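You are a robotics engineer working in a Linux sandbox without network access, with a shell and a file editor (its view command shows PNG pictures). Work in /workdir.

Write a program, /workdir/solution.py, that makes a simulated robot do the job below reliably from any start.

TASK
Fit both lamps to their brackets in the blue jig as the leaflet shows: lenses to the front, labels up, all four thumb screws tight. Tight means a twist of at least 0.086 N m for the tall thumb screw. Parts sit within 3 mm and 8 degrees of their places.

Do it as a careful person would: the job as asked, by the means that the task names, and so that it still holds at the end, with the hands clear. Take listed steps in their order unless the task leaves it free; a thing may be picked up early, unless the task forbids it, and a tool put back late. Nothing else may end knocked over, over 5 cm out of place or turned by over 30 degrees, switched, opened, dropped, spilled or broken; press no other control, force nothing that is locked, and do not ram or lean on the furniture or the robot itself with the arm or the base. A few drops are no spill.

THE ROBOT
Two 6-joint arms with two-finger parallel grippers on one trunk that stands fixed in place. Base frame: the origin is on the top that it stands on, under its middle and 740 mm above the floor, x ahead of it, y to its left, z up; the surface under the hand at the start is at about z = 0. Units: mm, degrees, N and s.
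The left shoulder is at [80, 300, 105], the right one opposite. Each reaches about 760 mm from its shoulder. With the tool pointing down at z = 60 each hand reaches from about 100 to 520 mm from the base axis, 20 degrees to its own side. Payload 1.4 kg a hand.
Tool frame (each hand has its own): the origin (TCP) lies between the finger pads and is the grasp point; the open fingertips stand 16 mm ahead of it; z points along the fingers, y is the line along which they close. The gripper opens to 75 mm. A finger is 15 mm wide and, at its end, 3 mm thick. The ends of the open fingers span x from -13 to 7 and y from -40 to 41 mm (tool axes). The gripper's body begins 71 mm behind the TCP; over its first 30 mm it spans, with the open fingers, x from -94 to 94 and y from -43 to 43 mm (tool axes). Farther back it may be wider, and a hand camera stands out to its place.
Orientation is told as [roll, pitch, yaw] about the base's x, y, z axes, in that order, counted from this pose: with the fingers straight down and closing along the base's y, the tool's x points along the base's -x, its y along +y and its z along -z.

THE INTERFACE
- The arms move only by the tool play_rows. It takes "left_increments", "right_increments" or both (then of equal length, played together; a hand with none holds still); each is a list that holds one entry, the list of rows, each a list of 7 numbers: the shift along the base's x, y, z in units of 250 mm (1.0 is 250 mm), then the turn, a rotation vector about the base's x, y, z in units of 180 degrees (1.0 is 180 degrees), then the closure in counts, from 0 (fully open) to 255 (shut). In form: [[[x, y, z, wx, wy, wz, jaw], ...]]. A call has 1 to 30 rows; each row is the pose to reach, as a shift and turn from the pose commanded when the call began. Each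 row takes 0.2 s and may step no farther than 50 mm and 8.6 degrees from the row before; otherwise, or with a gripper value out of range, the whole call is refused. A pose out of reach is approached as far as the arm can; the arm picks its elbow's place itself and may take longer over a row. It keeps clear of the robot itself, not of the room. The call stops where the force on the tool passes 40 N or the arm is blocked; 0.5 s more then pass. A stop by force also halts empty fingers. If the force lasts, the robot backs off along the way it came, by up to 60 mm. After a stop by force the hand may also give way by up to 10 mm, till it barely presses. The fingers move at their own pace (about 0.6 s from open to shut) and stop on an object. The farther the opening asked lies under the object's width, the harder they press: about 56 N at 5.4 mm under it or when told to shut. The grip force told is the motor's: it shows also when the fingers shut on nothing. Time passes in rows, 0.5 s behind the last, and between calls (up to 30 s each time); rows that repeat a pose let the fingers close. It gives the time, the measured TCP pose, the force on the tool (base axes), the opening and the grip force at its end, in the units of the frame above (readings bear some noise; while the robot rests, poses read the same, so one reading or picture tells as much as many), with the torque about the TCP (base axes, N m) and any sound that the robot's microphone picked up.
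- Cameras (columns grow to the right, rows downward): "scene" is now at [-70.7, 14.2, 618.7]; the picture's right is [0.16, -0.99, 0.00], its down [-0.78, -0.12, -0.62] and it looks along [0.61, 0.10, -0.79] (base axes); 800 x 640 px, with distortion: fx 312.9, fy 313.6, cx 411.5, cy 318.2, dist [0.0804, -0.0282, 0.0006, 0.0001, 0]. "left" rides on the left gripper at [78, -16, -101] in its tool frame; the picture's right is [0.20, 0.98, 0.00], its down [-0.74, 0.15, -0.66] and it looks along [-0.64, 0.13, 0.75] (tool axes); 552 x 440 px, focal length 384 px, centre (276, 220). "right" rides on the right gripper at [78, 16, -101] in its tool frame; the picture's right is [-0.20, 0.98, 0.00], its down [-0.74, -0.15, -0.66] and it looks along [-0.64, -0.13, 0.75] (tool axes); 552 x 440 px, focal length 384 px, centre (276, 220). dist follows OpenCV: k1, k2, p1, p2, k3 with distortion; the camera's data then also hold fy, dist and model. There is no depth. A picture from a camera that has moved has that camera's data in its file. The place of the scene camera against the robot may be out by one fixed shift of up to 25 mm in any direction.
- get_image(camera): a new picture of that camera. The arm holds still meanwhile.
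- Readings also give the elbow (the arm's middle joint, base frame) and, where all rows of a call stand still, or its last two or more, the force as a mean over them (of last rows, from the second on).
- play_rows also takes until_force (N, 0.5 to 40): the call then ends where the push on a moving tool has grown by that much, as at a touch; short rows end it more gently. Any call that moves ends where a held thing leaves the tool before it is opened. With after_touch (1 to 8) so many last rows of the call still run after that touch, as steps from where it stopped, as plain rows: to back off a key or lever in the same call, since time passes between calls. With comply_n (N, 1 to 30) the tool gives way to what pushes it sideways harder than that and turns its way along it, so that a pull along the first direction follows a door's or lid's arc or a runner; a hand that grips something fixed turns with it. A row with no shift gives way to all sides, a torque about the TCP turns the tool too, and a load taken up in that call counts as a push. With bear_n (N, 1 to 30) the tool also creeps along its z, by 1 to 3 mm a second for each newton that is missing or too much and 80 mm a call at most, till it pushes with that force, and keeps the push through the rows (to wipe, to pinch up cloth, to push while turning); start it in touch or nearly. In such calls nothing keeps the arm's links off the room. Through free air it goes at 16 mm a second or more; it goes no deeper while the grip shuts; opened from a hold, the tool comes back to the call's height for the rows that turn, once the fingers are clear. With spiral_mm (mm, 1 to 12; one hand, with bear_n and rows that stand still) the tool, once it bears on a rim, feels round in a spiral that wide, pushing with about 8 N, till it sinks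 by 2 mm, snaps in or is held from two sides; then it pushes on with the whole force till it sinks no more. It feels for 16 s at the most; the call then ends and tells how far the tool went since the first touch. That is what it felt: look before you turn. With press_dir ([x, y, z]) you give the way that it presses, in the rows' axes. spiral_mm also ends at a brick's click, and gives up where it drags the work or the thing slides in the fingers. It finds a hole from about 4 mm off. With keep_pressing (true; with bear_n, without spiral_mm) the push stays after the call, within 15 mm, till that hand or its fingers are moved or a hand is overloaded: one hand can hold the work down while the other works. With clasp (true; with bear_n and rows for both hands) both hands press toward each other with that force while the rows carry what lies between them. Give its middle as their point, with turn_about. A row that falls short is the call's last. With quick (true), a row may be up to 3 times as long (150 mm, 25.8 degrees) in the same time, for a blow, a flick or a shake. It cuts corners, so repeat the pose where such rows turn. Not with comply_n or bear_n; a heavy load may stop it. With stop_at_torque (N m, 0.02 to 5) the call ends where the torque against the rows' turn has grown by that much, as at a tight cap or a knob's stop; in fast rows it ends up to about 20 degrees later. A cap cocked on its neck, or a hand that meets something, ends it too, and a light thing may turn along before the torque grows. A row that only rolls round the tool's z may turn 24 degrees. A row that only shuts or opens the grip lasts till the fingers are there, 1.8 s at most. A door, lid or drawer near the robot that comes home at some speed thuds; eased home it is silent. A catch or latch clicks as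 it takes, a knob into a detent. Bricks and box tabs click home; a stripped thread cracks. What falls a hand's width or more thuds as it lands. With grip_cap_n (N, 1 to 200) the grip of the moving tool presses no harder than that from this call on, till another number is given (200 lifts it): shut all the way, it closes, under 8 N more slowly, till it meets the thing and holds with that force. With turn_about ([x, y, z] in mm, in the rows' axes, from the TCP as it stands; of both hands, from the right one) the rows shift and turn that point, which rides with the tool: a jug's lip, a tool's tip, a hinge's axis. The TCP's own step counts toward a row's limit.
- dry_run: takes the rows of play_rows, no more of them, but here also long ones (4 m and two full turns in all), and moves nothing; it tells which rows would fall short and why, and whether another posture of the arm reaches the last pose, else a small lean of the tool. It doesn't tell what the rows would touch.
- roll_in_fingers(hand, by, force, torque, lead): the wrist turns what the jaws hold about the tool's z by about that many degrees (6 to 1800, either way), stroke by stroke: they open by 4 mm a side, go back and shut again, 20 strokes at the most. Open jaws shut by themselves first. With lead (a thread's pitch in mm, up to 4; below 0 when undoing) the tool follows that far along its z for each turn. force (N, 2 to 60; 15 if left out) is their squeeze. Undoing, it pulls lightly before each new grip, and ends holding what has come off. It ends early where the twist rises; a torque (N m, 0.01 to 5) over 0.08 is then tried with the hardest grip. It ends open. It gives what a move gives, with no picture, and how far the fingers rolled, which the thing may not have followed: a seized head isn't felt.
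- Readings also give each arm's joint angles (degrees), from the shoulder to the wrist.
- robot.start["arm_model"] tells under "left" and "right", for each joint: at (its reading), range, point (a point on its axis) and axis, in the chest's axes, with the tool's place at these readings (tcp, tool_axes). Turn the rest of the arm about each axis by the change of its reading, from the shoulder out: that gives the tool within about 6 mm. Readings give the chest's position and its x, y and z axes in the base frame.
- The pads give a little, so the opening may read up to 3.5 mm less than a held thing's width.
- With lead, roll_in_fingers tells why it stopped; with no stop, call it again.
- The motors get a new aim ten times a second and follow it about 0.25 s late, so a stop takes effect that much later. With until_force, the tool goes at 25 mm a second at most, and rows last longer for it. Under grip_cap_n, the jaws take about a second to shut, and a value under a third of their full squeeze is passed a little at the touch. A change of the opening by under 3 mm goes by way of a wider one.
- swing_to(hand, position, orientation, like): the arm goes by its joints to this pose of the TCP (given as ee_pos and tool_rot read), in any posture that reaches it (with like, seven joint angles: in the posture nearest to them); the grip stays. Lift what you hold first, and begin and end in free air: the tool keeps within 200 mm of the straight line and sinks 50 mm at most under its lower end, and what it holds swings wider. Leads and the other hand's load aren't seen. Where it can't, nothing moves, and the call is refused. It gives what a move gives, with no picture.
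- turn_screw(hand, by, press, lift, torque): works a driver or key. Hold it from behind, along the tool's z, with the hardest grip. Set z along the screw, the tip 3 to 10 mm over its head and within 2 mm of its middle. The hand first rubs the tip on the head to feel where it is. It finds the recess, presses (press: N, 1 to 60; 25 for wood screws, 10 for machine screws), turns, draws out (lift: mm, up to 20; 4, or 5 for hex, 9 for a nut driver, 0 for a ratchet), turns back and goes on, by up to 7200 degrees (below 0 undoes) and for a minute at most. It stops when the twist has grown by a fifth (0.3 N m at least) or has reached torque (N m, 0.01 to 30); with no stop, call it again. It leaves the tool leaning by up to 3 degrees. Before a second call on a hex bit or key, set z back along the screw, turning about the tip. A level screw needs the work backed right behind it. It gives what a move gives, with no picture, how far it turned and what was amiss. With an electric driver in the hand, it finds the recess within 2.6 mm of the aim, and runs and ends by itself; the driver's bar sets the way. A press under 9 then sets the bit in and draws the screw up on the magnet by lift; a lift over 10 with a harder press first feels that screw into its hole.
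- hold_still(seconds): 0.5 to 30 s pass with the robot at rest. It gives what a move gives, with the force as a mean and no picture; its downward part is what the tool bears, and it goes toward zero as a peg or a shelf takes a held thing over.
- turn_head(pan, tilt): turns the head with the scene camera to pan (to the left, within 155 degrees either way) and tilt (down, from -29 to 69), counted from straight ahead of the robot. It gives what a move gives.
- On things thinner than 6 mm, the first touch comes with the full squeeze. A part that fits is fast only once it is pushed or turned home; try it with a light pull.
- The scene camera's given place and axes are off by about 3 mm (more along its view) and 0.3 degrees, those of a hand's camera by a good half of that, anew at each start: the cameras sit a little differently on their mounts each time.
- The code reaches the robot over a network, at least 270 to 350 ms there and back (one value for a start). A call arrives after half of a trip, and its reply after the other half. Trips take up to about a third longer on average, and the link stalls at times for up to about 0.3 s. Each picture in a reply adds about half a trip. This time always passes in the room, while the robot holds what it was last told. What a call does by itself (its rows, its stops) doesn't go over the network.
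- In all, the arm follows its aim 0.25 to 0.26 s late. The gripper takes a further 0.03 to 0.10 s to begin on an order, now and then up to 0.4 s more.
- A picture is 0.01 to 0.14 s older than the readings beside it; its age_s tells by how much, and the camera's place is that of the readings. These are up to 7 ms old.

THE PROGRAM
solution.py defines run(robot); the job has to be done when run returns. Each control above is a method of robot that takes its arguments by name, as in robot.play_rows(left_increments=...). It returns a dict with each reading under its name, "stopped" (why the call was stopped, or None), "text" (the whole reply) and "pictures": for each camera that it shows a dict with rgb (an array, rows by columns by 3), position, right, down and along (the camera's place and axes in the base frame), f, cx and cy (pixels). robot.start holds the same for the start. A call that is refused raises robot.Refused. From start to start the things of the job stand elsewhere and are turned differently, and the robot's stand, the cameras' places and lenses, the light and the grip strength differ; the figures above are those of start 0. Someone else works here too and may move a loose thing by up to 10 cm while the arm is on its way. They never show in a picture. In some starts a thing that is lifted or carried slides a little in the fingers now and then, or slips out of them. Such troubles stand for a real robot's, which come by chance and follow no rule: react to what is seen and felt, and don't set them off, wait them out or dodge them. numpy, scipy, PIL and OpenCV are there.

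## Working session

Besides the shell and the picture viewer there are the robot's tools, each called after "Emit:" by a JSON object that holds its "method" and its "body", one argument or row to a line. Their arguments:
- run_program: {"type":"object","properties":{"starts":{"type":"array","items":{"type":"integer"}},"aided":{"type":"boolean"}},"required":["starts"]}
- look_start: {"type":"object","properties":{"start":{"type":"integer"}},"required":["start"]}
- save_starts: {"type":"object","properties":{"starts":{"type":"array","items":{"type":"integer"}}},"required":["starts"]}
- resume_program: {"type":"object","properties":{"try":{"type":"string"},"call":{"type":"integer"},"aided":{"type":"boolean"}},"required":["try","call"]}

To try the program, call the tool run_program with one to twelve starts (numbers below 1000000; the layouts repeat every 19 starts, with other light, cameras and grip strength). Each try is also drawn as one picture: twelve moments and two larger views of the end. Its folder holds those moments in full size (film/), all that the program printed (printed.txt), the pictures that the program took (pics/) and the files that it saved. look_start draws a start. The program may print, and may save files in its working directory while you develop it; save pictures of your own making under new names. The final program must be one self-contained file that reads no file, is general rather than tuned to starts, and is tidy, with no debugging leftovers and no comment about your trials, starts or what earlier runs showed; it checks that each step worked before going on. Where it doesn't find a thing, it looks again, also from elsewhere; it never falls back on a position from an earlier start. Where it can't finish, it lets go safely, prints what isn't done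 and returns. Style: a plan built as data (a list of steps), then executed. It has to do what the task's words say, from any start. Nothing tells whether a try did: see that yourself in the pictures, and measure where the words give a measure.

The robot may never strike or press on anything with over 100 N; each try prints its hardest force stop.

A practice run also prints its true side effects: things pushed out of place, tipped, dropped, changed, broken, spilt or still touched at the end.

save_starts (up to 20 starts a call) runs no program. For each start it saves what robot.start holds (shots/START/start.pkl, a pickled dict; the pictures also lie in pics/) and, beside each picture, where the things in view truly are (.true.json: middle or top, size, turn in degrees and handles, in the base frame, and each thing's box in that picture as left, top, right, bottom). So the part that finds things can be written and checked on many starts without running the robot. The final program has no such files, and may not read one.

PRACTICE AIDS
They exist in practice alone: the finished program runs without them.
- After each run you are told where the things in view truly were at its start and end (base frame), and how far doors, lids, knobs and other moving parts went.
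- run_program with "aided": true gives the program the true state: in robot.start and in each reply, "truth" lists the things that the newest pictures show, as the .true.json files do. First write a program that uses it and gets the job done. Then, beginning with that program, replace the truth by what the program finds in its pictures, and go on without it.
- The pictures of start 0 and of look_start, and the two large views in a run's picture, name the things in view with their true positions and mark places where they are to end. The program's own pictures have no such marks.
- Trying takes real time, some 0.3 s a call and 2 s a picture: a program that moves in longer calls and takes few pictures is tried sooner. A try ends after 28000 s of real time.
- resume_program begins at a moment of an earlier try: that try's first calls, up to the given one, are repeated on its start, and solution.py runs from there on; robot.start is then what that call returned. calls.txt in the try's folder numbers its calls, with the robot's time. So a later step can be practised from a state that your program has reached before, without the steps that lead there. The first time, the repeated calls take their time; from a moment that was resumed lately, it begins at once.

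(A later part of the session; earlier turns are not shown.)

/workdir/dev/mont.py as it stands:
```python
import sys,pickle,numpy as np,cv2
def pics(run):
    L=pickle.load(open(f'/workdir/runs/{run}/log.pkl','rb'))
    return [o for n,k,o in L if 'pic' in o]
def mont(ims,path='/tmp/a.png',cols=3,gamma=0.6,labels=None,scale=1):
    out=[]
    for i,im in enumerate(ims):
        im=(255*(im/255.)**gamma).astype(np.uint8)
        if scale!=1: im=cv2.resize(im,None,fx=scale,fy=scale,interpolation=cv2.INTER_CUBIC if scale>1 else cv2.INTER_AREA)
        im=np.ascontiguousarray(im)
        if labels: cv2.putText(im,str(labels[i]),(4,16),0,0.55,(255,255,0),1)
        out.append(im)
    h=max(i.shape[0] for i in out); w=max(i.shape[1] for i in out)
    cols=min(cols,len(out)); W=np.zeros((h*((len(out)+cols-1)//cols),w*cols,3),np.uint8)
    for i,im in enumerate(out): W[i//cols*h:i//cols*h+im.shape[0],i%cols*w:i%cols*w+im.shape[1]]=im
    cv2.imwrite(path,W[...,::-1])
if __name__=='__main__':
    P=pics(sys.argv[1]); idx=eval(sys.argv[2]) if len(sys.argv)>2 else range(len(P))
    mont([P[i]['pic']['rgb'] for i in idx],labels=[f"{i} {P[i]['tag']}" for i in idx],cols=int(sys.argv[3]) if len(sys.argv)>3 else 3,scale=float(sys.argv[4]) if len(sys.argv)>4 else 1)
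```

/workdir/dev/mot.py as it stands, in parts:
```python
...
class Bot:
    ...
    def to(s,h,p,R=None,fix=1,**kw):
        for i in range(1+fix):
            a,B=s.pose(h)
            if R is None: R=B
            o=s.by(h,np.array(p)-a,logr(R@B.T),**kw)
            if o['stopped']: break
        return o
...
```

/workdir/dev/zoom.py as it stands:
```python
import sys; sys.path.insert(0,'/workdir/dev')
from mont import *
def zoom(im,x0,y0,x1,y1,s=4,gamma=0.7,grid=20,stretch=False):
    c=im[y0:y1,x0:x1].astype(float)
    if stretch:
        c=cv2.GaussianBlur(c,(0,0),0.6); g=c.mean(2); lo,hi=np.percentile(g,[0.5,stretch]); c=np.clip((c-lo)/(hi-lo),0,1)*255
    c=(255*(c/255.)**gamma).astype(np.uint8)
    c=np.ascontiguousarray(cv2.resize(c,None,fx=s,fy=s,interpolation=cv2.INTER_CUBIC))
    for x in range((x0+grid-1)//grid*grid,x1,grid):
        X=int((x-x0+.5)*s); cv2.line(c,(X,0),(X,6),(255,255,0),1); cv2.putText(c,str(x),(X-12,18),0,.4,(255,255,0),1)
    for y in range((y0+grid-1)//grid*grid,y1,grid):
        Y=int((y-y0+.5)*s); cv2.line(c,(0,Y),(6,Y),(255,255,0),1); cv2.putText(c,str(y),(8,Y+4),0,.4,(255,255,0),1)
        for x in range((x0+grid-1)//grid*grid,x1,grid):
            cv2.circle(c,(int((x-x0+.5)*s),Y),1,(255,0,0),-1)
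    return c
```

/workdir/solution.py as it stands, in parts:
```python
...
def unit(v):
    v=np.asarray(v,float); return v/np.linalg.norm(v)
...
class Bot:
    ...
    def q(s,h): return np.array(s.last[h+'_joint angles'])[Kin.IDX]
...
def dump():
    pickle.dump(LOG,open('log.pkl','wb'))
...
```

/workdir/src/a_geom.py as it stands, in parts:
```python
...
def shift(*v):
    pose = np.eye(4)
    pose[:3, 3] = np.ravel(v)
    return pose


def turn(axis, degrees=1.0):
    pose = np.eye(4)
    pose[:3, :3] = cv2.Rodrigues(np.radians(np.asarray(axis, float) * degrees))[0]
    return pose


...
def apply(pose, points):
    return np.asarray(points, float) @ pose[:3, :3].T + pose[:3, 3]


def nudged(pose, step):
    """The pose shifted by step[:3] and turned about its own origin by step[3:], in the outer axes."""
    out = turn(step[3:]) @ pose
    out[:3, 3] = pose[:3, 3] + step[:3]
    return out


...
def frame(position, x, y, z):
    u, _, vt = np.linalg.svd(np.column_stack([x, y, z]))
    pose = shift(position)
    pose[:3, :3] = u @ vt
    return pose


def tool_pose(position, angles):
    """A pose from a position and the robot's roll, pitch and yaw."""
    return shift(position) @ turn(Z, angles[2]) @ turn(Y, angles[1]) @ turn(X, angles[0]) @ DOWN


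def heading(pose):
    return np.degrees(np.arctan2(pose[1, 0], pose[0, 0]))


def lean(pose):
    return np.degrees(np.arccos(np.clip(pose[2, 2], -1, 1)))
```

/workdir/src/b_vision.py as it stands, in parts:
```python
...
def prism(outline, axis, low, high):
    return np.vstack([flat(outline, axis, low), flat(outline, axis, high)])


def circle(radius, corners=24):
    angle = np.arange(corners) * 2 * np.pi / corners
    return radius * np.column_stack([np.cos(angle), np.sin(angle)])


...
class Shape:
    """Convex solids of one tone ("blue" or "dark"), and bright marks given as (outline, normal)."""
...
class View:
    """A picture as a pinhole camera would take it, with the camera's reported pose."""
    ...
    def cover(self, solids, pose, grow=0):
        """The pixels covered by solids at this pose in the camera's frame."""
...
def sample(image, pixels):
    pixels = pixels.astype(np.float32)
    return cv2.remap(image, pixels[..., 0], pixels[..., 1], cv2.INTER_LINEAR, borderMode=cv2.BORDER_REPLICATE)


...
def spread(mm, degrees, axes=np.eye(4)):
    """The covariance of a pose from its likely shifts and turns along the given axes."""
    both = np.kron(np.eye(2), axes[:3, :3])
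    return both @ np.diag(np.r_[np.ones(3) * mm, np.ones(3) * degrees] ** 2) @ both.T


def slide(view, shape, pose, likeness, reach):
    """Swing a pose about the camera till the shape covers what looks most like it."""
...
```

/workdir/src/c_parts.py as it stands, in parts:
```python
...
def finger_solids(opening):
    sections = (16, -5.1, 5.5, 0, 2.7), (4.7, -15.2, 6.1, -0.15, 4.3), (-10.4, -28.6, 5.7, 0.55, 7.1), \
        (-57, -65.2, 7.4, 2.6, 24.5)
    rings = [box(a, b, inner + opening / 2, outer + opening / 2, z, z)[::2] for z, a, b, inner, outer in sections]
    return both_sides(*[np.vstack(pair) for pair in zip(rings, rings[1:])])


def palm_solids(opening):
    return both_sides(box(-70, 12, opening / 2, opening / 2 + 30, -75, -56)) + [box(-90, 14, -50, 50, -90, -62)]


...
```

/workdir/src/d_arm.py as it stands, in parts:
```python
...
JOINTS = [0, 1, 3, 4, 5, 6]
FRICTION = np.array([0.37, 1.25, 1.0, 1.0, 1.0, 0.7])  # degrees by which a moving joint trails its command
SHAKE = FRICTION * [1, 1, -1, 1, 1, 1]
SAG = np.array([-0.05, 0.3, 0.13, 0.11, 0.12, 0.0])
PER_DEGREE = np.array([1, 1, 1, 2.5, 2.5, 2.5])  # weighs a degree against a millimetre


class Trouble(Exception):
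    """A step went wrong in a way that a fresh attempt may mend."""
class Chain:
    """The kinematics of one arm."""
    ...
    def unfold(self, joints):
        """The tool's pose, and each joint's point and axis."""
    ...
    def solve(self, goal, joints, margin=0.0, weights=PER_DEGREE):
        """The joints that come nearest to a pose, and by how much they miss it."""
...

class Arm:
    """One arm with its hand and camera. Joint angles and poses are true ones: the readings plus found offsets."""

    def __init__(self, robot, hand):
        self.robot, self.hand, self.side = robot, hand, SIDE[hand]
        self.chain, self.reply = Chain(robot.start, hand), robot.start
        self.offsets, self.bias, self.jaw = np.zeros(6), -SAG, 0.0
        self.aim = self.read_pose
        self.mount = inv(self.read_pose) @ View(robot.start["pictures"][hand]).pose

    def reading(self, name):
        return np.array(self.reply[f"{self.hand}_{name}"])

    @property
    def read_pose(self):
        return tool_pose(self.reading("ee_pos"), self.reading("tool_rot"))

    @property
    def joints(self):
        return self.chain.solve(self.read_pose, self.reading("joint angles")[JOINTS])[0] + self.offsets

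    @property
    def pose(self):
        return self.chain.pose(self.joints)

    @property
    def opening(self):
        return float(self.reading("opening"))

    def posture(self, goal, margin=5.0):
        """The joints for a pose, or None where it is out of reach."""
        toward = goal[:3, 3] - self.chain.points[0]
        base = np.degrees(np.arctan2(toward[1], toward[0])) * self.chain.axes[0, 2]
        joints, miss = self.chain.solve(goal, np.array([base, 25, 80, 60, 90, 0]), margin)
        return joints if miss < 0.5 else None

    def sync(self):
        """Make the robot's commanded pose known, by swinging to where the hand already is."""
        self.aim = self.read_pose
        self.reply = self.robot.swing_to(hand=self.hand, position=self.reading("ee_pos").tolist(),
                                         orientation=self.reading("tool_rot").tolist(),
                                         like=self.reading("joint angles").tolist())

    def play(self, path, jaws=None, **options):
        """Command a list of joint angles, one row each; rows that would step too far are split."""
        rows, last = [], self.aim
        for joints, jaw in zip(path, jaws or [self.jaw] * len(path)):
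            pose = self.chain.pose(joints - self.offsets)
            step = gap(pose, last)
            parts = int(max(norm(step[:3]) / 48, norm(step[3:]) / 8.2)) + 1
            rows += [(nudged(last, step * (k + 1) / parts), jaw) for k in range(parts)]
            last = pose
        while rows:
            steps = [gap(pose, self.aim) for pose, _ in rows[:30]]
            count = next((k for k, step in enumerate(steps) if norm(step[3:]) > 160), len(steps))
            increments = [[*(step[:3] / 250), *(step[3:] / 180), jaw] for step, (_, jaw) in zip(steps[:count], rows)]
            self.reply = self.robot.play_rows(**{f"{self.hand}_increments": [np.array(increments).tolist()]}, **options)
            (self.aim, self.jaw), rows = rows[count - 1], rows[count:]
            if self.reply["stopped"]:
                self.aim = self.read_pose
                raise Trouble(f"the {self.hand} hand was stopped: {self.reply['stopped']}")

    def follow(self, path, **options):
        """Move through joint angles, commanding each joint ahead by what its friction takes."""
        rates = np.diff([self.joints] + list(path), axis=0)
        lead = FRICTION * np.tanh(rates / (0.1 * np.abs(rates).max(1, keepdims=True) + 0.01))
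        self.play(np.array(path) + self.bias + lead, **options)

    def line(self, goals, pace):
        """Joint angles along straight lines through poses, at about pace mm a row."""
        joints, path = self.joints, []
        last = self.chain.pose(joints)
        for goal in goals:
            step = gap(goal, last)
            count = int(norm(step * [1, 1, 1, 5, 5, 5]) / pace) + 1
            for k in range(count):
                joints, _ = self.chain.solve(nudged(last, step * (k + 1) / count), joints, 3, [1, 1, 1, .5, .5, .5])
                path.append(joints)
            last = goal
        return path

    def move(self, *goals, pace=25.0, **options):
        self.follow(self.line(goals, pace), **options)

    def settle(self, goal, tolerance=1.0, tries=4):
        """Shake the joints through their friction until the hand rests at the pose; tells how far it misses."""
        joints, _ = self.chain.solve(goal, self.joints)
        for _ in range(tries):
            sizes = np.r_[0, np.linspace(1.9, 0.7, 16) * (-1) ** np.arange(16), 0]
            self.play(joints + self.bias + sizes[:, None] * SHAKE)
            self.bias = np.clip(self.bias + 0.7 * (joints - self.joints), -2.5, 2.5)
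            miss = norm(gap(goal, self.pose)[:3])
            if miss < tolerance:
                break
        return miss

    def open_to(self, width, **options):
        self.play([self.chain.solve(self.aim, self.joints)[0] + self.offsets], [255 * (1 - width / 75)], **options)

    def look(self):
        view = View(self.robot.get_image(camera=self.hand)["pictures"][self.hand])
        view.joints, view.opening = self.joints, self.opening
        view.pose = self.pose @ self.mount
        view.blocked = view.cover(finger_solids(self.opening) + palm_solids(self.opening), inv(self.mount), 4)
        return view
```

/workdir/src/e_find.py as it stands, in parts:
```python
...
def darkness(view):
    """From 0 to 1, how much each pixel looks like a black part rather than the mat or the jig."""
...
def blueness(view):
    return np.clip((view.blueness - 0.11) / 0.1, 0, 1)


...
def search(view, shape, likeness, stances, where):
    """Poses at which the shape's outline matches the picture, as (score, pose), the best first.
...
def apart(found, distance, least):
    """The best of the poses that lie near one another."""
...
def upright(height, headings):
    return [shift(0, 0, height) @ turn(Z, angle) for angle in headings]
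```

```bash
cd /workdir; python - <<'E'
s=open('src/d_arm.py').read()
a=s.index('class Arm:'); 
s=s[:a]+'''class Arm:
    """One arm with its hand and camera. Joint angles and poses are true ones: the readings plus found offsets."""

    def __init__(self, robot, hand):
        self.robot, self.hand, self.side = robot, hand, SIDE[hand]
        self.chain = Chain(robot.start, hand)
        self.offsets, self.bias, self.jaw, self.load = np.zeros(6), -SAG, 0.0, None
        self.heed(robot.start)
        self.aim = self.read_pose
        self.told_mount = self.mount = inv(self.read_pose) @ View(robot.start["pictures"][hand]).pose

    def heed(self, reply):
        self.reply, self.opening = reply, reply[f"{self.hand}_opening"]
        self.read_pose = tool_pose(reply[f"{self.hand}_ee_pos"], reply[f"{self.hand}_tool_rot"])
        self.read_joints = self.chain.solve(self.read_pose, np.array(reply[f"{self.hand}_joint angles"])[JOINTS])[0]

    @property
    def joints(self):
        return self.read_joints + self.offsets

    @property
    def pose(self):
        return self.chain.pose(self.joints)

    def posture(self, goal, margin=5.0):
        """The joints for a pose, or None where it is out of reach."""
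        toward = goal[:3, 3] - self.chain.points[0]
        base = np.degrees(np.arctan2(toward[1], toward[0])) * self.chain.axes[0, 2]
        joints, miss = self.chain.solve(goal, np.array([base, 25, 80, 60, 90, 0]), margin)
        return joints if miss < 0.5 else None

    def sync(self):
        """Make the robot's commanded pose known, by swinging to where the hand already is."""
        place, angles, joints = (list(self.reply[f"{self.hand}_{name}"]) for name in ("ee_pos", "tool_rot", "joint angles"))
        self.heed(self.robot.swing_to(hand=self.hand, position=place, orientation=angles, like=joints))
        self.aim = tool_pose(place, angles)

    def play(self, path, jaws=None, **options):
        """Command a list of joint angles, one row each; rows that would step too far are split."""
        rows, last = [], self.aim
        for joints, jaw in zip(path, jaws or [self.jaw] * len(path)):
            pose = self.chain.pose(joints - self.offsets)
            step = gap(pose, last)
            parts = int(max(norm(step[:3]) / 48, norm(step[3:]) / 8.2)) + 1
            rows += [(nudged(last, step * (k + 1) / parts), jaw) for k in range(parts)]
            last = pose
        while rows:
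            steps = [gap(pose, self.aim) for pose, _ in rows[:30]]
            count = next((k for k, step in enumerate(steps) if norm(step[3:]) > 160), len(steps))
            increments = [[*(step[:3] / 250), *(step[3:] / 180), jaw] for step, (_, jaw) in zip(steps[:count], rows)]
            self.heed(self.robot.play_rows(**{f"{self.hand}_increments": [np.array(increments).tolist()]}, **options))
            (self.aim, self.jaw), rows = rows[count - 1], rows[count:]
            if self.reply["stopped"]:
                self.aim = self.read_pose
                raise Trouble(f"the {self.hand} hand was stopped: {self.reply['stopped']}")

    def led(self, path):
        """Commands for a path, each joint ahead of it by what its friction takes."""
        rates = np.diff([self.joints] + list(path), axis=0)
        return list(path + self.bias + FRICTION * np.tanh(rates / (0.1 * np.abs(rates).max(1, keepdims=True) + 0.01)))

    def shaken(self, joints):
        """Commands that shake the joints through their friction, so that they come to rest at these angles."""
        sizes = np.r_[0, np.linspace(1.9, 0.7, 16) * (-1) ** np.arange(16), 0]
        return list(joints + self.bias + sizes[:, None] * SHAKE)

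    def line(self, goals, pace):
        """Joint angles along straight lines through poses, at about pace mm a row."""
        joints, path, last = self.joints, [], self.pose
        for goal in goals:
            step = gap(goal, last)
            count = int(norm(step * [1, 1, 1, 5, 5, 5]) / pace) + 1
            for k in range(count):
                joints, _ = self.chain.solve(nudged(last, step * (k + 1) / count), joints, 3, [1, 1, 1, .5, .5, .5])
                path.append(joints)
            last = goal
        return np.array(path)

    def move(self, *goals, pace=15.0):
        commands = self.led(self.line(goals, pace))
        self.play(commands + commands[-1:])

    def settle(self, goal, tolerance=1.0, tries=4, pace=8.0):
        """Go to a pose in free air as exactly as the joints allow; tells how far the hand misses it."""
        path = self.line([goal], pace)
        commands = self.led(path)[:-1]
        for _ in range(tries):
            self.play(commands + self.shaken(path[-1]))
            self.bias, commands = np.clip(self.bias + 0.7 * (path[-1] - self.joints), -2.5, 2.5), []
            miss = norm(gap(goal, self.pose)[:3])
            if miss < tolerance:
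                break
        return miss

    def open_to(self, width, **options):
        joints = self.chain.solve(self.aim, self.read_joints)[0] + self.offsets
        self.play([joints], [255 * (1 - width / 75)], **options)

    def look(self):
        view = View(self.robot.get_image(camera=self.hand)["pictures"][self.hand])
        self.read_pose = view.pose @ inv(self.told_mount)
        self.read_joints = self.chain.solve(self.read_pose, self.read_joints)[0]
        view.pose = self.pose @ self.mount
        view.blocked = view.cover(finger_solids(self.opening) + palm_solids(self.opening), inv(self.mount), 4)
        return view

    def find_mount(self):
        """Find how the camera truly sits on the hand, from the outline of the open fingers."""
        self.heed(self.robot.hold_still(seconds=1.0))
        view = View(self.robot.get_image(camera=self.hand)["pictures"][self.hand])
        self.told_mount = inv(self.read_pose) @ view.pose
        view.blocked[345:] = True
        fingers = Shape("dark", finger_solids(self.opening))
        guesses = [shift(step) @ inv(self.told_mount) for step in (0 * X, 3 * X, -3 * X, 3 * Y, -3 * Y)]
        fit = max((Fit(view, fingers, guess, spread(2.5, 0.2), 14) for guess in guesses), key=lambda f: f.support)
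        self.mount = inv(fit.pose)
        return fit.share


'''
open('src/d_arm.py','w').write(s)
E
cat > src/f_cell.py <<'E'
# ---------------------------------------------------------------- what stands where, and getting about

def dotted(solid, spacing):
    """Points about spacing apart all over the faces of a box."""
    low, high = solid.min(0), solid.max(0)
    axes = [np.linspace(a, b, int((b - a) / spacing) + 2) for a, b in zip(low, high)]
    points = np.stack(np.meshgrid(*axes), -1).reshape(-1, 3)
    return points[((points == low) | (points == high)).any(1)]


def hand_points(arm):
    """Points on the hand less its fingers, in the tool's frame."""
    camera = box(-16, 16, -16, 16, -24, 2)
    return np.vstack([dotted(box(-94, 14, -48, 48, -101, -66), 25), apply(arm.mount, dotted(camera, 20)),
                      dotted(box(14, 60, -15, 15, -115, -85), 25)])


def finger_points(opening):
    solids = finger_solids(opening)
    return np.vstack([solid[:4] + (solid[4:] - solid[:4]) * f for solid in solids for f in (0, 0.33, 0.67)])


class Thing:
    """A loose part. Its pose is in the base frame, or in the tool's frame while it is held."""

    def __init__(self, shape, pose):
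        self.shape, self.pose, self.fitted = shape, pose, False


class Cell:
    """The robot and what it knows of its surroundings."""

    def __init__(self, robot):
        self.robot = robot
        self.arms = {hand: Arm(robot, hand) for hand in SIDE}
        self.left, self.right = self.arms["left"], self.arms["right"]
        self.jig, self.things, self.head_shift = None, [], np.zeros(3)
        self.backdrop = np.full(len(LANES), 1000.0)

    def nest(self, number):
        return self.jig @ shift(number * NEST_PITCH * X)

    def scenery(self, view, but=None):
        """The shapes that may hide another, posed in the camera's frame."""
        items = [(JIG, self.jig)] if but not in (JIG, NEST) else []
        items += [(thing.shape, thing.pose) for thing in self.things if thing is not but]
        items += [(arm.load.shape, arm.pose @ arm.load.pose) for arm in self.arms.values() if arm.load not in (None, but)]
        items = [(shape, inv(view.pose) @ pose) for shape, pose in items]
        return [(shape, pose) for shape, pose in items if pose[2, 3] > 20 and norm(pose[:3, 3]) < 500]

    def obstacles(self, but=None):
        """Boxes, as (pose, corners), around everything on the table."""
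        boxes = [(self.jig, box(-50, 187, -55, 55, -NEST_TOP, 8 - NEST_TOP))]
        boxes += [(self.nest(k), solid) for k in (0, 1)
                  for solid in (box(-28, 34, -45, 45, -10, 9), box(-28, 34, -24, 24, -NEST_TOP, 29))]
        for thing in self.things:
            if thing is not but:
                boxes.append((thing.pose, thing.shape.corners))
            if thing.shape is SCREW and HOLDER_TOP < thing.pose[2, 3] < 30:
                boxes.append((shift(*thing.pose[:2, 3], 0), box(-45, 45, -45, 45, 0, HOLDER_TOP)))
        return [(inv(pose), corners.min(0), corners.max(0)) for pose, corners in boxes]

    def room(self, arm, joints, boxes, whole=True):
        """The least distance from the arm to the surroundings; whole takes in the fingers and their load."""
        tool, pivots, _ = arm.chain.unfold(joints)
        spine = np.vstack([pivots[2:5], apply(tool, [-44, 0, -170]), apply(tool, [-44, 0, -120])])
        links = np.vstack([np.linspace(a, b, 5) for a, b in zip(spine, spine[1:])])
        points = [hand_points(arm)]
        if whole:
            points.append(finger_points(arm.opening))
            if arm.load:
                points.append(apply(arm.load.pose, dotted(arm.load.shape.corners, 25)))
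        points = np.vstack([links, apply(tool, np.vstack(points))])
        distance = np.minimum(points[:, 2], (np.interp(points[:, 1], LANES, self.backdrop) - points[:, 0]) * 0.89
                              + points[:, 2] * 0.45)
        for to_box, low, high in boxes:
            beyond = np.abs(apply(to_box, points) - (low + high) / 2) - (high - low) / 2
            distance = np.minimum(distance, norm(np.maximum(beyond, 0), axis=1) + np.minimum(beyond.max(1), 0))
        distance[:len(links)] -= 38
        return distance.min()

    def travel(self, arm, goal):
        """Take an arm to these joint angles, over whatever lies between."""
        def raised(joints, height):
            pose = arm.chain.pose(joints)
            if pose[2, 3] >= height:
                return joints
            return arm.chain.solve(shift((height - pose[2, 3]) * Z) @ pose, joints, 4, [1, 1, 1, .3, .3, .3])[0]

        def between(a, b):
            step = gap(arm.chain.pose(b), arm.chain.pose(a))
            count = int(max(norm(step[:3]) / 30, norm(step[3:]) / 7, np.abs(b - a).max() / 7)) + 1
            return np.linspace(a, b, count + 1)[1:] if np.abs(b - a).max() > 0.01 else np.empty((0, 6))

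        boxes, start, options = self.obstacles(), arm.joints, []
        ends = [(arm.chain.pose(q)[:3, 3], self.room(arm, q, boxes)) for q in (start, goal)]
        for height in (0, 110, 150, 190, 230, 270):
            stops = [start, raised(start, height), raised(goal, height), goal]
            path = np.vstack([between(a, b) for a, b in zip(stops, stops[1:])] + [goal])
            wanted = [min([30] + [room + 0.15 * norm(arm.chain.pose(q)[:3, 3] - end) for end, room in ends]) for q in path]
            options.append((min(self.room(arm, q, boxes) - need for q, need in zip(path, wanted)), path))
            if options[-1][0] > -2:
                break
        path = max(options, key=lambda option: option[0])[1]
        arm.play(arm.led(np.vstack([path, goal, goal])))

    def choose(self, arm, options, but=None):
        """Of (merit, poses, tag) options, the tag of the one that the arm reaches with the most room."""
        boxes, ranked = self.obstacles(but), []
        for merit, poses, tag in options:
            postures = [arm.posture(pose) for pose in poses]
            if all(q is not None for q in postures):
                room = min(self.room(arm, q, boxes, whole=False) for q in postures)
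                ranked.append((merit + min(room, 20) + 3 * min(room - 6, 0), tag))
        if not ranked:
            raise Trouble(f"the {arm.hand} hand cannot reach there")
        return max(ranked, key=lambda entry: entry[0])[1]

    def go(self, arm, pose):
        """Travel to a pose, leaning the hand if it can't be reached as it is."""
        joints = arm.posture(pose)
        if joints is None:
            joints = arm.posture(pose, exact=False)
        self.travel(arm, joints)

    def park(self, arm):
        goal = np.array([55 * arm.side * arm.chain.axes[0, 2], 5, 85, 65, 90, 0])
        if np.abs(goal - arm.joints).max() > 8:
            self.travel(arm, goal)

    # -------- seeing

    def head_view(self, pan=5.0):
        self.robot.turn_head(pan=pan, tilt=58.0)
        view = View(self.robot.get_image(camera="scene")["pictures"]["scene"])
        view.pose = shift(self.head_shift) @ view.pose
        for arm in self.arms.values():
            tool, pivots, _ = arm.chain.unfold(arm.joints)
            spine = np.vstack([pivots[0] * [1, 1, 0], pivots[1:5], apply(tool, [-40, 0, -80]), tool[:3, 3]])
            ball = prism(circle(48, 8), 2, -40, 40)
            solids = [np.vstack([a + ball, b + ball]) for a, b in zip(spine, spine[1:])]
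            view.blocked |= view.cover(solids + [spine[0] + box(-45, 50, -110, 110, 0, 10)], inv(view.pose))
        return view

    def sight(self, view, shape, pose, mm, degrees, but=None, axes=np.eye(4)):
        """Fit a shape near a pose in the base frame, which may be off by mm and degrees along the given axes."""
        to_camera = inv(view.pose)
        guess = to_camera @ pose
        reach = np.clip(1.5 * np.max(mm) * view.focal[0] / max(guess[2, 3], 80), 5, 18)
        fit = Fit(view, shape, guess, spread(mm, degrees, to_camera @ axes), reach, self.scenery(view, but or shape))
        fit.place = view.pose @ fit.pose
        return fit


E
python - <<'E'
import re
p='/workdir/src/d_arm.py'; s=open(p).read()
s=s.replace('''    def posture(self, goal, margin=5.0):
        """The joints for a pose, or None where it is out of reach."""''','''    def posture(self, goal, exact=True):
        """The joints for a pose. Where it is out of reach: None if exact, else joints that lean the hand."""''')
s=s.replace('''        joints, miss = self.chain.solve(goal, np.array([base, 25, 80, 60, 90, 0]), margin)
        return joints if miss < 0.5 else None''','''        joints, miss = self.chain.solve(goal, np.array([base, 25, 80, 60, 90, 0]), 5)
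        if not exact:
            return self.chain.solve(goal, joints, 5, LEANING)[0]
        return joints if miss < 0.5 else None''')
s=s.replace("3, [1, 1, 1, .5, .5, .5])","3, LEANING)")
s=s.replace("# weighs a degree against a millimetre\n","# weighs a degree against a millimetre\nLEANING = np.array([1, 1, 1, 0.4, 0.4, 0.4])  # the same where the place matters more than the turn\n")
open(p,'w').write(s)
p='/workdir/src/f_cell.py'; s=open(p).read()
s=s.replace("4, [1, 1, 1, .3, .3, .3])","4, LEANING)")
s=s.replace('''        joints = arm.posture(pose)
        if joints is None:
            joints = arm.posture(pose, exact=False)
        self.travel(arm, joints)
''','''        self.travel(arm, arm.posture(pose, exact=False))
''')
s=s.replace("def dotted(","LANES = np.arange(-600.0, 601.0, 40.0)  # strips of the table, by their y\n\n\ndef dotted(",1)
open(p,'w').write(s)
E
cat > src/g_survey.py <<'E'
# ---------------------------------------------------------------- surveying the table and calibrating the arms

STANCES = {BRACKET: upright(0, range(0, 180, 15)), LAMP: upright(LAMP_HALF_HEIGHT, range(0, 360, 20)),
           SCREW: [shift(0, 0, HOLDER_TOP + HEAD_LENGTH / 2)]}


def on_table(points):
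    return (points[:, 0] > 70) & (points[:, 0] < 640) & (np.abs(points[:, 1]) < 580)


def find_jig(cell, view):
    found = search(view, JIG, blueness(view), upright(NEST_TOP, range(-30, 31, 6)), on_table)
    if not found or found[0][0] < 0.6:
        raise Trouble("the jig is not in sight")
    cell.jig = found[0][1]


def find_backdrop(cell, view):
    """For each strip of the table, the x at which the leaflet or the wall begins."""
    red, green, _ = np.moveaxis(view.smooth, 2, 0)
    xs = np.arange(cell.jig[0, 3] + 190, 800, 3.0)
    grid = np.stack(np.meshgrid(xs, LANES, [0.0]), -1)[:, :, 0]
    pixels = view.pixels(apply(inv(view.pose), grid))
    ground = np.median(red[~view.blocked & (green > 1.15 * red)])
    pale = (sample(red, pixels) > 1.35 * ground) & (sample(red / (green + 1), pixels) > 0.88)
    edge = np.where(pale.any(1), xs[pale.argmax(1)], xs[-1])
    cell.backdrop = np.minimum(np.minimum(np.r_[edge[1:], edge[-1]], np.r_[edge[0], edge[:-1]]), edge)


def spot_things(cell, view, where, shapes=(LAMP, BRACKET, SCREW)):
    """The loose things that a picture shows, the likeliest first."""
    def free(points):
        before_backdrop = points[:, 0] < np.interp(points[:, 1], LANES, cell.backdrop) + 25
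        return on_table(points) & before_backdrop & where(points)

    likeness, blocked, things = darkness(view), view.blocked, []
    for thing in cell.things:
        if thing.fitted:
            view.blocked = view.blocked | view.cover(thing.shape.solids, inv(view.pose) @ thing.pose, 2)
    found = [(score, shape, pose) for shape in shapes
             for score, pose in apart(search(view, shape, likeness, STANCES[shape], free), 25, 0.5)]
    taken = np.zeros_like(blocked)
    for score, shape, pose in sorted(found, key=lambda entry: -entry[0] + 0.15 * (entry[1] is SCREW)):
        mask = view.cover(shape.solids, inv(view.pose) @ pose)
        if (mask & taken).sum() < 0.3 * mask.sum():
            things.append(Thing(shape, pose))
            things[-1].score = score
            taken |= mask
    view.blocked = blocked
    return things


def survey(cell, pan=5.0):
    """Look over the table with the head and list the loose things anew."""
    for arm in cell.arms.values():
        cell.park(arm)
    view = cell.head_view(pan)
    find_backdrop(cell, view)
    cell.things = [thing for thing in cell.things if thing.fitted] + spot_things(cell, view, on_table)
    return view


def get_ready(cell):
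    """Find the jig, clear the head's view and find how the hand cameras sit."""
    find_jig(cell, cell.head_view())
    for arm in cell.arms.values():
        arm.sync()
        arm.move(shift(-70, 0, 90) @ turn_in_place(arm.pose, Y, -15), pace=25)
        cell.park(arm)
        if arm.find_mount() < 0.6:
            raise Trouble(f"the {arm.hand} camera does not show its fingers well")
    survey(cell)


def turn_in_place(pose, axis, degrees):
    return nudged(pose, np.r_[0, 0, 0, axis * degrees])


def facing(arm, target, attitude, distance):
    """A pose of the tool, turned as given, from which its camera has the target just over the fingertips."""
    pose = attitude.copy()
    pose[:3, 3] = target - pose[:3, :3] @ apply(arm.mount, distance * unit(np.array([0, -0.2, 1])))
    return pose


def from_side(arm, roll, dip):
    """The tool's attitude for work on a screw of its own side: dipped below its axis and rolled about it."""
    toward = -arm.side * Y
    return frame(np.zeros(3), -Z, np.cross(toward, -Z), toward) @ turn(Z, arm.side * roll) @ turn(Y, dip)


def calibrate(cell):
    """Look at the jig from several postures, and find from that each joint's offset and the jig's true place."""
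    rough, sightings = cell.jig, []

    def unpack(values):
        return {"left": values[:6], "right": values[6:12]}, nudged(rough, np.r_[values[12:15], 0, 0, values[15]])

    def errors(values):
        offsets, jig = unpack(values)
        terms = [values / np.r_[[1.3] * 12, 20, 20, 1, 5]]
        for arm, joints, seen, weights in sightings:
            terms.append(weights @ gap(seen, inv(arm.chain.pose(joints + offsets[arm.hand]) @ arm.mount) @ jig))
        return np.concatenate(terms)

    values = np.zeros(16)
    for arm in cell.arms.values():
        stands = [(0, tool_pose(0 * X, (0, -20, -35 * arm.side)), 250), (1, tool_pose(0 * X, (0, -25, 0)), 215),
                  (1, from_side(arm, 55, 40), 215), (0, from_side(arm, -10, 35), 215),
                  (0, tool_pose(0 * X, (0, -5, 10 * arm.side)), 195)]
        for number, attitude, distance in stands:
            cell.go(arm, facing(arm, cell.nest(number)[:3, 3] + 8 * Z, attitude, distance))
            view = arm.look()
            guess = slide(view, JIG, inv(view.pose) @ cell.jig, blueness(view) - 0.4, 100)
            guesses = [shift(guess[:3, 3] * scale) @ guess for scale in (0, 0.05, -0.05)]
            fit = max((Fit(view, JIG, guess, spread(10, 3), 16) for guess in guesses), key=lambda f: f.support)
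            if fit.share > 0.7:
                doubt = inv(fit.information + inv(spread(10, 3))) + spread(1.0, 0.25)
                sightings.append((arm, arm.read_joints, fit.pose, np.linalg.cholesky(inv(doubt)).T))
                values = least_squares(errors, values, loss="soft_l1", f_scale=2.0).x
                offsets, cell.jig = unpack(values)
                for each in cell.arms.values():
                    each.offsets = offsets[each.hand]
        cell.park(arm)
        if sum(sighting[0] is arm for sighting in sightings) < 3:
            raise Trouble(f"the {arm.hand} camera did not find the jig")
    view = cell.head_view()
    guess = slide(view, JIG, inv(view.pose) @ cell.jig, blueness(view) - 0.4, 24)
    guess = shift(guess[:3, 3]) @ shift(-(inv(view.pose) @ cell.jig)[:3, 3]) @ inv(view.pose) @ cell.jig
    cell.head_shift += cell.jig[:3, 3] - (view.pose @ Fit(view, JIG, guess, spread(12, 0.3), 4).pose)[:3, 3]
    survey(cell)


E
cat > dev/hook.py <<'E'

# ======== dev hooks
import pickle as _pk, os as _os, time as _time, traceback as _tb
np.set_printoptions(precision=2,suppress=True,linewidth=200)
_N={'call':0,'pic':0,'t':0}; _VIEWS=[]
NAME={id(JIG):'JIG',id(NEST):'NEST',id(BRACKET):'BRACKET',id(LAMP):'LAMP',id(SCREW):'SCREW'}
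class Spy:
    def __init__(s,r): s.r=r; s.start=r.start; s.Refused=r.Refused; s.verbose=False
    def __getattr__(s,n):
        f=getattr(s.r,n)
        def g(**k):
            o=f(**k); _N['call']+=1
            if 't' in o: _N['t']=o['t']
            if o.get('stopped'): print(f"  [{_N['call']}] STOPPED {n}: {o['stopped']}")
            return o
        return g
def say(*a): print(f"[{_N['call']} {_N['t']:.0f}s]",*a,flush=True)
_vi=View.__init__
def _vinit(s,p):
    _vi(s,p); s.no=_N['call']; s.items=[]; _VIEWS.append(s)
    while len(_VIEWS)>1: _flush(_VIEWS.pop(0))
View.__init__=_vinit
def _flush(v):
    _os.makedirs('dbg',exist_ok=True)
    d={k:x for k,x in v.__dict__.items() if k not in('smooth','blueness','brightness','rgb','blocked')}
    d['png']=cv2.imencode('.jpg',v.rgb[...,::-1],[1,96,cv2.IMWRITE_JPEG_SAMPLING_FACTOR,cv2.IMWRITE_JPEG_SAMPLING_FACTOR_444])[1]; d['blocked']=np.packbits(v.blocked)
    _pk.dump(d,open(f'dbg/{v.no:04d}.pkl','wb'))
_fi=Fit.__init__
def _finit(s,view,shape,guess,doubt,reach=8.0,others=()):
    _fi(s,view,shape,guess,doubt,reach,others)
    view.items.append(dict(name=NAME.get(id(shape),'?'),pose=s.pose,guess=guess,share=s.share,support=s.support,doubt=doubt,reach=reach,others=[(NAME.get(id(a)),b) for a,b in others]))
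Fit.__init__=_finit
_sight=Cell.sight
def _s(s,view,shape,pose,*a,**k):
    f=_sight(s,view,shape,pose,*a,**k); say('  sight',NAME.get(id(shape)),f'share {f.share:.2f} n {f.support:.0f} at',f.place[:3,3],'moved',gap(f.place,pose)); return f
Cell.sight=_s
_settle=Arm.settle
def _st(s,goal,*a,**k):
    c=_N['call']; m=_settle(s,goal,*a,**k); say('  settle',s.hand,f"{_N['call']-c} calls",gap(s.pose,goal),'bias',s.bias); return m
Arm.settle=_st
_look=Arm.look
def _lk(s):
    v=_look(s); v.hand=s.hand; v.tool=s.pose; v.mount=s.mount; v.opening=s.opening; return v
Arm.look=_lk
def things(cell):
    for t in cell.things: say('   ',NAME[id(t.shape)],t.pose[:3,3],f'head {heading(t.pose):.0f} lean {lean(t.pose):.0f}',t.fitted,round(getattr(t,'score',0),2))
class _P(_pk.Pickler):
    def persistent_id(s,o):
        if isinstance(o,Spy): return 'robot'
        if isinstance(o,Shape): return NAME[id(o)]
        if isinstance(o,type) and o.__name__ in('Cell','Arm','Chain','Thing'): return o.__name__
def checkpoint(cell,tag=''):
    _os.makedirs('ck',exist_ok=True)
    for a in cell.arms.values(): a.reply={k:v for k,v in a.reply.items() if k!='pictures'}
    def enc(o):
        if isinstance(o,(Cell,Arm,Chain,Thing)):
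            if id(o) not in memo: memo[id(o)]=d={'__cls':type(o).__name__}; d.update({k:enc(v) for k,v in o.__dict__.items()})
            return memo[id(o)]
        if isinstance(o,Spy): return ('__ref','robot')
        if isinstance(o,Shape): return ('__ref',NAME[id(o)])
        if isinstance(o,list): return [enc(v) for v in o]
        if isinstance(o,dict): return {k:enc(v) for k,v in o.items()}
        return o
    memo={}; _pk.dump(enc(cell),open(f"ck/{_N['call']:04d}.pkl",'wb')); say('checkpoint',tag)
def restore(path,robot):
    memo={}; G=globals()
    def dec(o):
        if isinstance(o,dict) and '__cls' in o:
            if id(o) not in memo:
                memo[id(o)]=n=object.__new__(G[o['__cls']]); n.__dict__.update({k:dec(v) for k,v in o.items() if k!='__cls'})
            return memo[id(o)]
        if isinstance(o,tuple) and len(o)==2 and isinstance(o[0],str) and o[0]=='__ref': return robot if o[1]=='robot' else G[o[1]]
        if isinstance(o,list): return [dec(v) for v in o]
        if isinstance(o,dict): return {k:dec(v) for k,v in o.items()}
        return o
    _N['call']=int(_os.path.basename(path)[:4])
    return dec(_pk.load(open(path,'rb')))
def run(robot):
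    try: main(Spy(robot))
    except Exception: _tb.print_exc(file=__import__('sys').stdout)
    finally:
        for v in _VIEWS: _flush(v)
E
cat > dev/mk.sh <<'E'
#!/bin/bash
# usage: mk.sh experiment.py
cd /workdir; cat src/[a-z]_*.py dev/hook.py dev/$1 > solution.py; python -c "import ast;ast.parse(open('solution.py').read())" && wc -l solution.py
E
chmod +x dev/mk.sh
cat > dev/x1.py <<'E'
def main(robot):
    cell=Cell(robot)
    get_ready(cell); say('jig',cell.jig[:3,3],heading(cell.jig)); things(cell); say(cell.backdrop)
    calibrate(cell); say('jig',cell.jig[:3,3],heading(cell.jig),cell.left.offsets,cell.right.offsets,cell.head_shift); things(cell); say(cell.backdrop)
    checkpoint(cell)
E
dev/mk.sh x1.py
cat > dev/fake.py <<'E'
# offline check of the calibration stands: reach and room
from lib import *
for n,(x,y) in ((6,(300,16)),(2,(305,-69)),(11,(257,131)),(12,(327,120))):
    class R: start=pickle.load(open(f'../shots/{n}/start.pkl','rb'))
    c=Cell(R); c.jig=shift(x,y,60); c.backdrop[:]=x+195
    for arm in c.arms.values():
        stands = [(0, tool_pose(0 * X, (0, -20, -35 * arm.side)), 250), (1, tool_pose(0 * X, (0, -25, 0)), 215),
                  (1, from_side(arm, 55, 40), 215), (0, from_side(arm, -10, 35), 215),
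                  (0, tool_pose(0 * X, (0, -5, 10 * arm.side)), 195)]
        for k,a,d in stands:
            P=facing(arm,c.nest(k)[:3,3]+8*Z,a,d); q=arm.posture(P,False); print(n,arm.hand,P[:3,3].round(),q.round(),gap(arm.chain.pose(q),P).round(),round(c.room(arm,q,c.obstacles())))
E
cd dev; python fake.py
```

```text
998 solution.py
6 left [229.  55. 162.] [56. -2. 98. 66. 97. 20.] [-0.  0. -0. -0. -0. -0.] 73
6 left [375.  11. 135.] [ 45.  25.  72.  65. 108.  43.] [-0.  0. -0. -0. -0. -0.] 40
6 left [404.  99.  84.] [ 24.  -4. 151. -32.  61. -74.] [-0.  0. -0. -0. -0.  0.] 30
6 left [300. 101.  96.] [ 18.  -1. 122.  43.  36. -58.] [-0. -0. -0. -0. -0.  0.] 29
6 left [278.   9. 135.] [49. 23. 74. 81. 94. 59.] [ 0. -0.  0.  0.  0. -0.] 30
6 right [228. -23. 161.] [60.  4. 92. 66. 98. 24.] [-0. -0. -0.  0. -0.  0.] 73
6 right [374.  22. 134.] [ 49.  32.  62.  69. 108.  46.] [-0. -0. -0.  0. -0.  0.] 40
6 right [405. -67.  83.] [ 30.  -1. 149. -34.  67. -72.] [-0. -0. -0.  0. -0. -0.] 30
6 right [299. -70.  95.] [ 24.  -1. 122.  35.  38. -49.] [-0.  0. -0.  0. -0. -0.] 29
6 right [277.  24. 134.] [52. 29. 65. 83. 94. 62.] [-0. -0. -0.  0. -0.  0.] 29
2 left [233. -30. 162.] [63. 15. 79. 69. 99. 27.] [-0.  0. -0. -0. -0. -0.] 73
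2 left [380. -75. 135.] [ 52.  49.  32.  83. 110.  50.] [-0.  0. -0. -0. -0. -0.] 40
2 left [409.  14.  83.] [ 39.   6. 141. -35.  74. -68.] [-0.  0. -0. -0. -0.  0.] 30
2 left [304.  17.  96.] [ 33.   4. 118.  25.  42. -37.] [-0. -0. -0. -0. -0.  0.] 29
2 left [283. -77. 135.] [56. 37. 53. 83. 94. 66.] [-0.  0. -0. -5. -3.  0.] 26
2 right [ 234. -107.  162.] [ 49. -11. 106.  66.  95.  13.] [-0. -0. -0.  0. -0.  0.] 73
2 right [381. -63. 135.] [ 39.  17.  83.  60. 105.  36.] [-0. -0. -0.  0. -0.  0.] 39
2 right [ 408. -151.   83.] [ 12.  -8. 153. -27.  50. -81.] [-0.  0. -0.  0. -0. -0.] 30
2 right [ 304. -154.   97.] [  8.   1. 118.  59.  34. -77.] [-0.  0.  0.  0. -0. -0.] 29
2 right [284. -62. 134.] [43. 15. 85. 77. 94. 53.] [ 0.  0.  0. -0.  0. -0.] 30
11 left [186. 170. 162.] [ 47. -28. 117.  71.  94.  11.] [-0.  0. -0. -0. -0. -0.] 73
11 left [332. 125. 134.] [ 36.  -0. 103.  56. 104.  33.] [-0.  0. -0. -0. -0. -0.] 40
11 left [361. 214.  83.] [ -4. -23. 160.  -9.  37. -94.] [ 0. -0. -0. -0. -0.  0.] 30
11 left [256. 216.  96.] [  -7.   -3.  124.   79.   37. -102.] [ 0.  0.  0. -0.  0. -0.] 29
11 left [235. 124. 135.] [ 40.  -2. 104.  75.  94.  50.] [-0. -0. -0.  0. -0.  0.] 30
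11 right [185.  92. 162.] [ 74.  26.  64.  74. 102.  37.] [-0. -0. -0.  0. -0.  0.] 73
11 right [331. 137. 134.] [ 61.  53.  25.  83. 112.  57.] [-0. -0. -0.  5. -3.  1.] 37
11 right [361.  48.  82.] [ 53.   9. 139. -36.  88. -63.] [-0. -0. -0.  0. -0. -0.] 30
11 right [255.  45.  95.] [ 47.   3. 122.  12.  51. -22.] [-0. -0. -0. -0. -0.  0.] 29
11 right [234. 139. 134.] [65. 42. 44. 83. 94. 75.] [-0. -0. -0.  9. -3. -0.] 23
12 left [255. 159. 162.] [ 36. -15. 109.  66.  90.   1.] [-0.  0. -0. -0. -0. -0.] 73
12 left [401. 114. 134.] [ 31.  14.  88.  57. 103.  28.] [-0.  0. -0. -0. -0. -0.] 40
12 left [431. 203.  83.] [ -1.  -4. 148. -18.  40. -91.] [-0. -0. -0. -0. -0.  0.] 30
12 left [326. 206.  95.] [ -3.  10. 110.  75.  36. -96.] [ 0.  0.  0. -0.  0. -0.] 29
12 left [304. 112. 134.] [34. 11. 89. 76. 93. 44.] [ 0. -0.  0.  0. -0.  0.] 30
12 right [257.  81. 162.] [64. 29. 59. 74. 99. 27.] [-0. -0. -0.  0. -0.  0.] 73
12 right [403. 125. 134.] [ 54.  60.  14.  81. 110.  49.] [-0. -0. -0.  7. -6.  2.] 35
12 right [431.  38.  84.] [ 43.  16. 129. -33.  78. -66.] [-0. -0. -0.  0. -0. -0.] 29
12 right [327.  35.  96.] [ 38.  14. 108.  22.  45. -31.] [-0.  0. -0.  0. -0. -0.] 29
12 right [305. 127. 134.] [57. 47. 36. 83. 94. 67.] [-0. -0. -0. 10. -6. -0.] 22
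```

```bash
cd /workdir; python - <<'E'
p='/workdir/src/f_cell.py'; s=open(p).read()
s=s.replace('''        """Travel to a pose, leaning the hand if it can't be reached as it is."""
        self.travel(arm, arm.posture(pose, exact=False))
''','''        """Travel to a pose to look from, leaning the hand or keeping higher where it has to."""
        boxes = self.obstacles()
        for rise in range(0, 100, 10):
            joints = arm.posture(shift(rise * Z) @ pose, exact=False)
            if self.room(arm, joints, boxes) > 24:
                break
        self.travel(arm, joints)
''')
open(p,'w').write(s)
p='/workdir/src/g_survey.py'; s=open(p).read()
s=s.replace("(1, from_side(arm, 55, 40), 215), (0, from_side(arm, -10, 35), 215),","(1, from_side(arm, 40, 55), 215), (0, from_side(arm, -10, 52), 215),")
open(p,'w').write(s)
E
dev/mk.sh x1.py
```

```text
1003 solution.py
```

Emit:
{"method": "run_program", "body": {
  "starts": [6]
}}

```text
start 6: the program ran to its end; ended at 91 s after 40 calls; force stops 0; side effects: none; picture: runs/006_start6/film.png
truly, at the start (base frame, mm): steel lamp bracket middle [204.0, 114.0, 28.0], turned -30.0 degrees; taped spot lamp middle [398.0, 157.0, 33.0], turned -49.0 degrees; steel lamp bracket middle [295.0, 261.0, 28.0], turned -60.0 degrees; taped spot lamp middle [433.0, 304.0, 33.0], turned -97.0 degrees; tall thumb screw middle [204.0, -250.0, 17.0], turned -74.0 degrees; tall thumb screw middle [190.0, -202.0, 17.0], turned -74.0 degrees; tall thumb screw middle [177.0, -154.0, 17.0], turned -74.0 degrees; tall thumb screw middle [380.0, -156.0, 9.0], turned -161.0 degrees; leaflet middle [616.0, 135.0, 133.0], turned -92.0 degrees; screw holder middle [183.0, -178.0, 8.0], turned -74.0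 degrees
truly, at the end (base frame, mm): steel lamp bracket middle [204.0, 114.0, 28.0], turned -30.0 degrees; taped spot lamp middle [398.0, 157.0, 33.0], turned -49.0 degrees; steel lamp bracket middle [295.0, 261.0, 28.0], turned -60.0 degrees; taped spot lamp middle [433.0, 304.0, 33.0], turned -97.0 degrees; tall thumb screw middle [204.0, -250.0, 17.0], turned -74.0 degrees; tall thumb screw middle [190.0, -202.0, 17.0], turned -74.0 degrees; tall thumb screw middle [177.0, -154.0, 17.0], turned -74.0 degrees; tall thumb screw middle [380.0, -156.0, 9.0], turned -161.0 degrees; scrap tray middle [357.0, -765.0, 18.0], turned -87.0 degrees; white tray middle [57.0, 745.0, 13.0], turned -90.0 degrees; round reflector middle [277.0, -920.0, 9.0], turned -90.0 degrees; frosted lens middle [367.0, -920.0, 7.0], turned -90.0 degrees
[14 22s] jig [296.39  18.05  60.  ] 0.0
[14 22s]     LAMP [392.01 156.28  33.3 ] head 40 lean 0 False 0.8
[14 22s]     LAMP [425.01 309.75  33.3 ] head 0 lean 0 False 0.78
[14 22s]     BRACKET [289.51 264.97   0.  ] head 30 lean 0 False 0.77
[14 22s]     BRACKET [197.97 114.06   0.  ] head 60 lean 0 False 0.77
[14 22s]     SCREW [ 369.07 -156.98   20.5 ] head 0 lean 0 False 0.77
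[14 22s]     SCREW [ 196.95 -255.53   20.5 ] head 0 lean 0 False 0.62
[14 22s]     SCREW [ 169.05 -157.78   20.5 ] head 0 lean 0 False 0.61
[14 22s]     SCREW [ 182.79 -206.2    20.5 ] head 0 lean 0 False 0.61
[14 22s] [756.39 756.39 756.39 756.39 756.39 756.39 756.39 756.39 759.39 759.39 759.39 759.39 582.39 519.39 519.39 519.39 525.39 525.39 525.39 525.39 528.39 528.39 531.39 489.39 489.39 489.39 654.39 762.39
 771.39 768.39 768.39]
[40 91s] jig [301.96  15.83  60.07] -0.8225735985215991 [ 1.32  0.46 -0.24 -1.06  2.08  0.8 ] [-0.38  0.62  0.48  0.61  1.15 -1.42] [ 15.32  -4.23 -13.48]
[40 91s]     LAMP [396.2  148.67  33.3 ] head 40 lean 0 False 0.81
[40 91s]     LAMP [430.51 299.11  33.3 ] head 0 lean 0 False 0.78
[40 91s]     BRACKET [205.84 108.49   0.  ] head 60 lean 0 False 0.76
[40 91s]     BRACKET [296.96 256.18   0.  ] head 30 lean 0 False 0.75
[40 91s]     SCREW [ 374.76 -157.75   20.5 ] head 0 lean 0 False 0.74
[40 91s]     SCREW [ 205.48 -253.65   20.5 ] head 0 lean 0 False 0.59
[40 91s]     SCREW [ 192.13 -205.57   20.5 ] head 0 lean 0 False 0.58
[40 91s]     SCREW [ 178.18 -158.12   20.5 ] head 0 lean 0 False 0.58
[40 91s] [752.96 752.96 752.96 752.96 752.96 752.96 752.96 752.96 755.96 755.96 755.96 755.96 563.96 521.96 521.96 521.96 524.96 524.96 524.96 527.96 530.96 530.96 533.96 533.96 536.96 575.96 689.96 770.96
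 764.96 764.96 764.96]
[40 91s] checkpoint
```

```bash
cd /workdir; ls runs/006_start6 runs/006_start6/ck
cat > dev/x2.py <<'E'
def main(robot):
    cell=restore('/workdir/runs/006_start6/ck/0040.pkl',robot); arm=cell.right; rng=np.random.default_rng(0)
    alt=lambda a:np.r_[0,a*(-1)**np.arange(len(a)),0]
    S={'A':alt(np.linspace(1.9,.7,16)),'B':alt(np.linspace(2.6,1.2,16)),'C':alt(np.linspace(2.4,.8,26)),'D':alt(np.linspace(2.4,1.0,8)),
       'E':alt(np.ones(12)*1.5),'F':alt(np.ones(12)*2.1),'G':alt(np.linspace(1.5,1.0,16)),'H':alt(np.ones(12)*1.1)}
    out=[]
    for P in (tool_pose([300,-120,170],(0,-20,30)),shift(330,-110,150)@from_side(arm,20,35)):
        cell.go(arm,P); q0=arm.joints
        for trial in range(9):
            for k,s in S.items():
                goal=q0+rng.uniform(-2,2,6); q=arm.joints; sg=np.sign(goal-q); pre=goal+rng.uniform(-.6,.6,6)*FRICTION
                arm.play([pre+sg*FRICTION]*2+list(goal+s[:,None]*SHAKE)) if len(s)<29 else None
                _,pts,ax=arm.chain.unfold(goal); J=np.radians(np.cross(ax,arm.chain.pose(goal)[:3,3]-pts))
                out.append((k,pre-goal,sg,arm.joints-goal,J,q0))
    _pk.dump(out,open('out.pkl','wb'))
E
dev/mk.sh x2.py
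```

```text
runs/006_start6:
calls.txt
ck
dbg
film
film.png
pics
printed.txt
solution.py

runs/006_start6/ck:
0040.pkl
1013 solution.py
```

Emit:
{"method": "resume_program", "body": {
  "try": "006_start6",
  "call": 40
}}

```text
start 6: the program ran to its end; ended at 794 s after 157 calls; force stops 0; side effects: none; picture: runs/007_start6/film.png
truly, at the start (base frame, mm): steel lamp bracket middle [204.0, 114.0, 28.0], turned -30.0 degrees; taped spot lamp middle [398.0, 157.0, 33.0], turned -49.0 degrees; steel lamp bracket middle [295.0, 261.0, 28.0], turned -60.0 degrees; taped spot lamp middle [433.0, 304.0, 33.0], turned -97.0 degrees; tall thumb screw middle [204.0, -250.0, 17.0], turned -74.0 degrees; tall thumb screw middle [190.0, -202.0, 17.0], turned -74.0 degrees; tall thumb screw middle [177.0, -154.0, 17.0], turned -74.0 degrees; tall thumb screw middle [380.0, -156.0, 9.0], turned -161.0 degrees; leaflet middle [616.0, 135.0, 133.0], turned -92.0 degrees; screw holder middle [183.0, -178.0, 8.0], turned -74.0 degrees
truly, at the end (base frame, mm): steel lamp bracket middle [204.0, 114.0, 28.0], turned -30.0 degrees; taped spot lamp middle [398.0, 157.0, 33.0], turned -49.0 degrees; steel lamp bracket middle [295.0, 261.0, 28.0], turned -60.0 degrees; taped spot lamp middle [433.0, 304.0, 33.0], turned -97.0 degrees; tall thumb screw middle [204.0, -250.0, 17.0], turned -74.0 degrees; tall thumb screw middle [190.0, -202.0, 17.0], turned -74.0 degrees; tall thumb screw middle [177.0, -154.0, 17.0], turned -74.0 degrees; screw holder middle [183.0, -178.0, 8.0], turned -74.0 degrees; white tray middle [57.0, 745.0, 13.0], turned -90.0 degrees; leaflet middle [616.0, 135.0, 133.0], turned -92.0 degrees
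```

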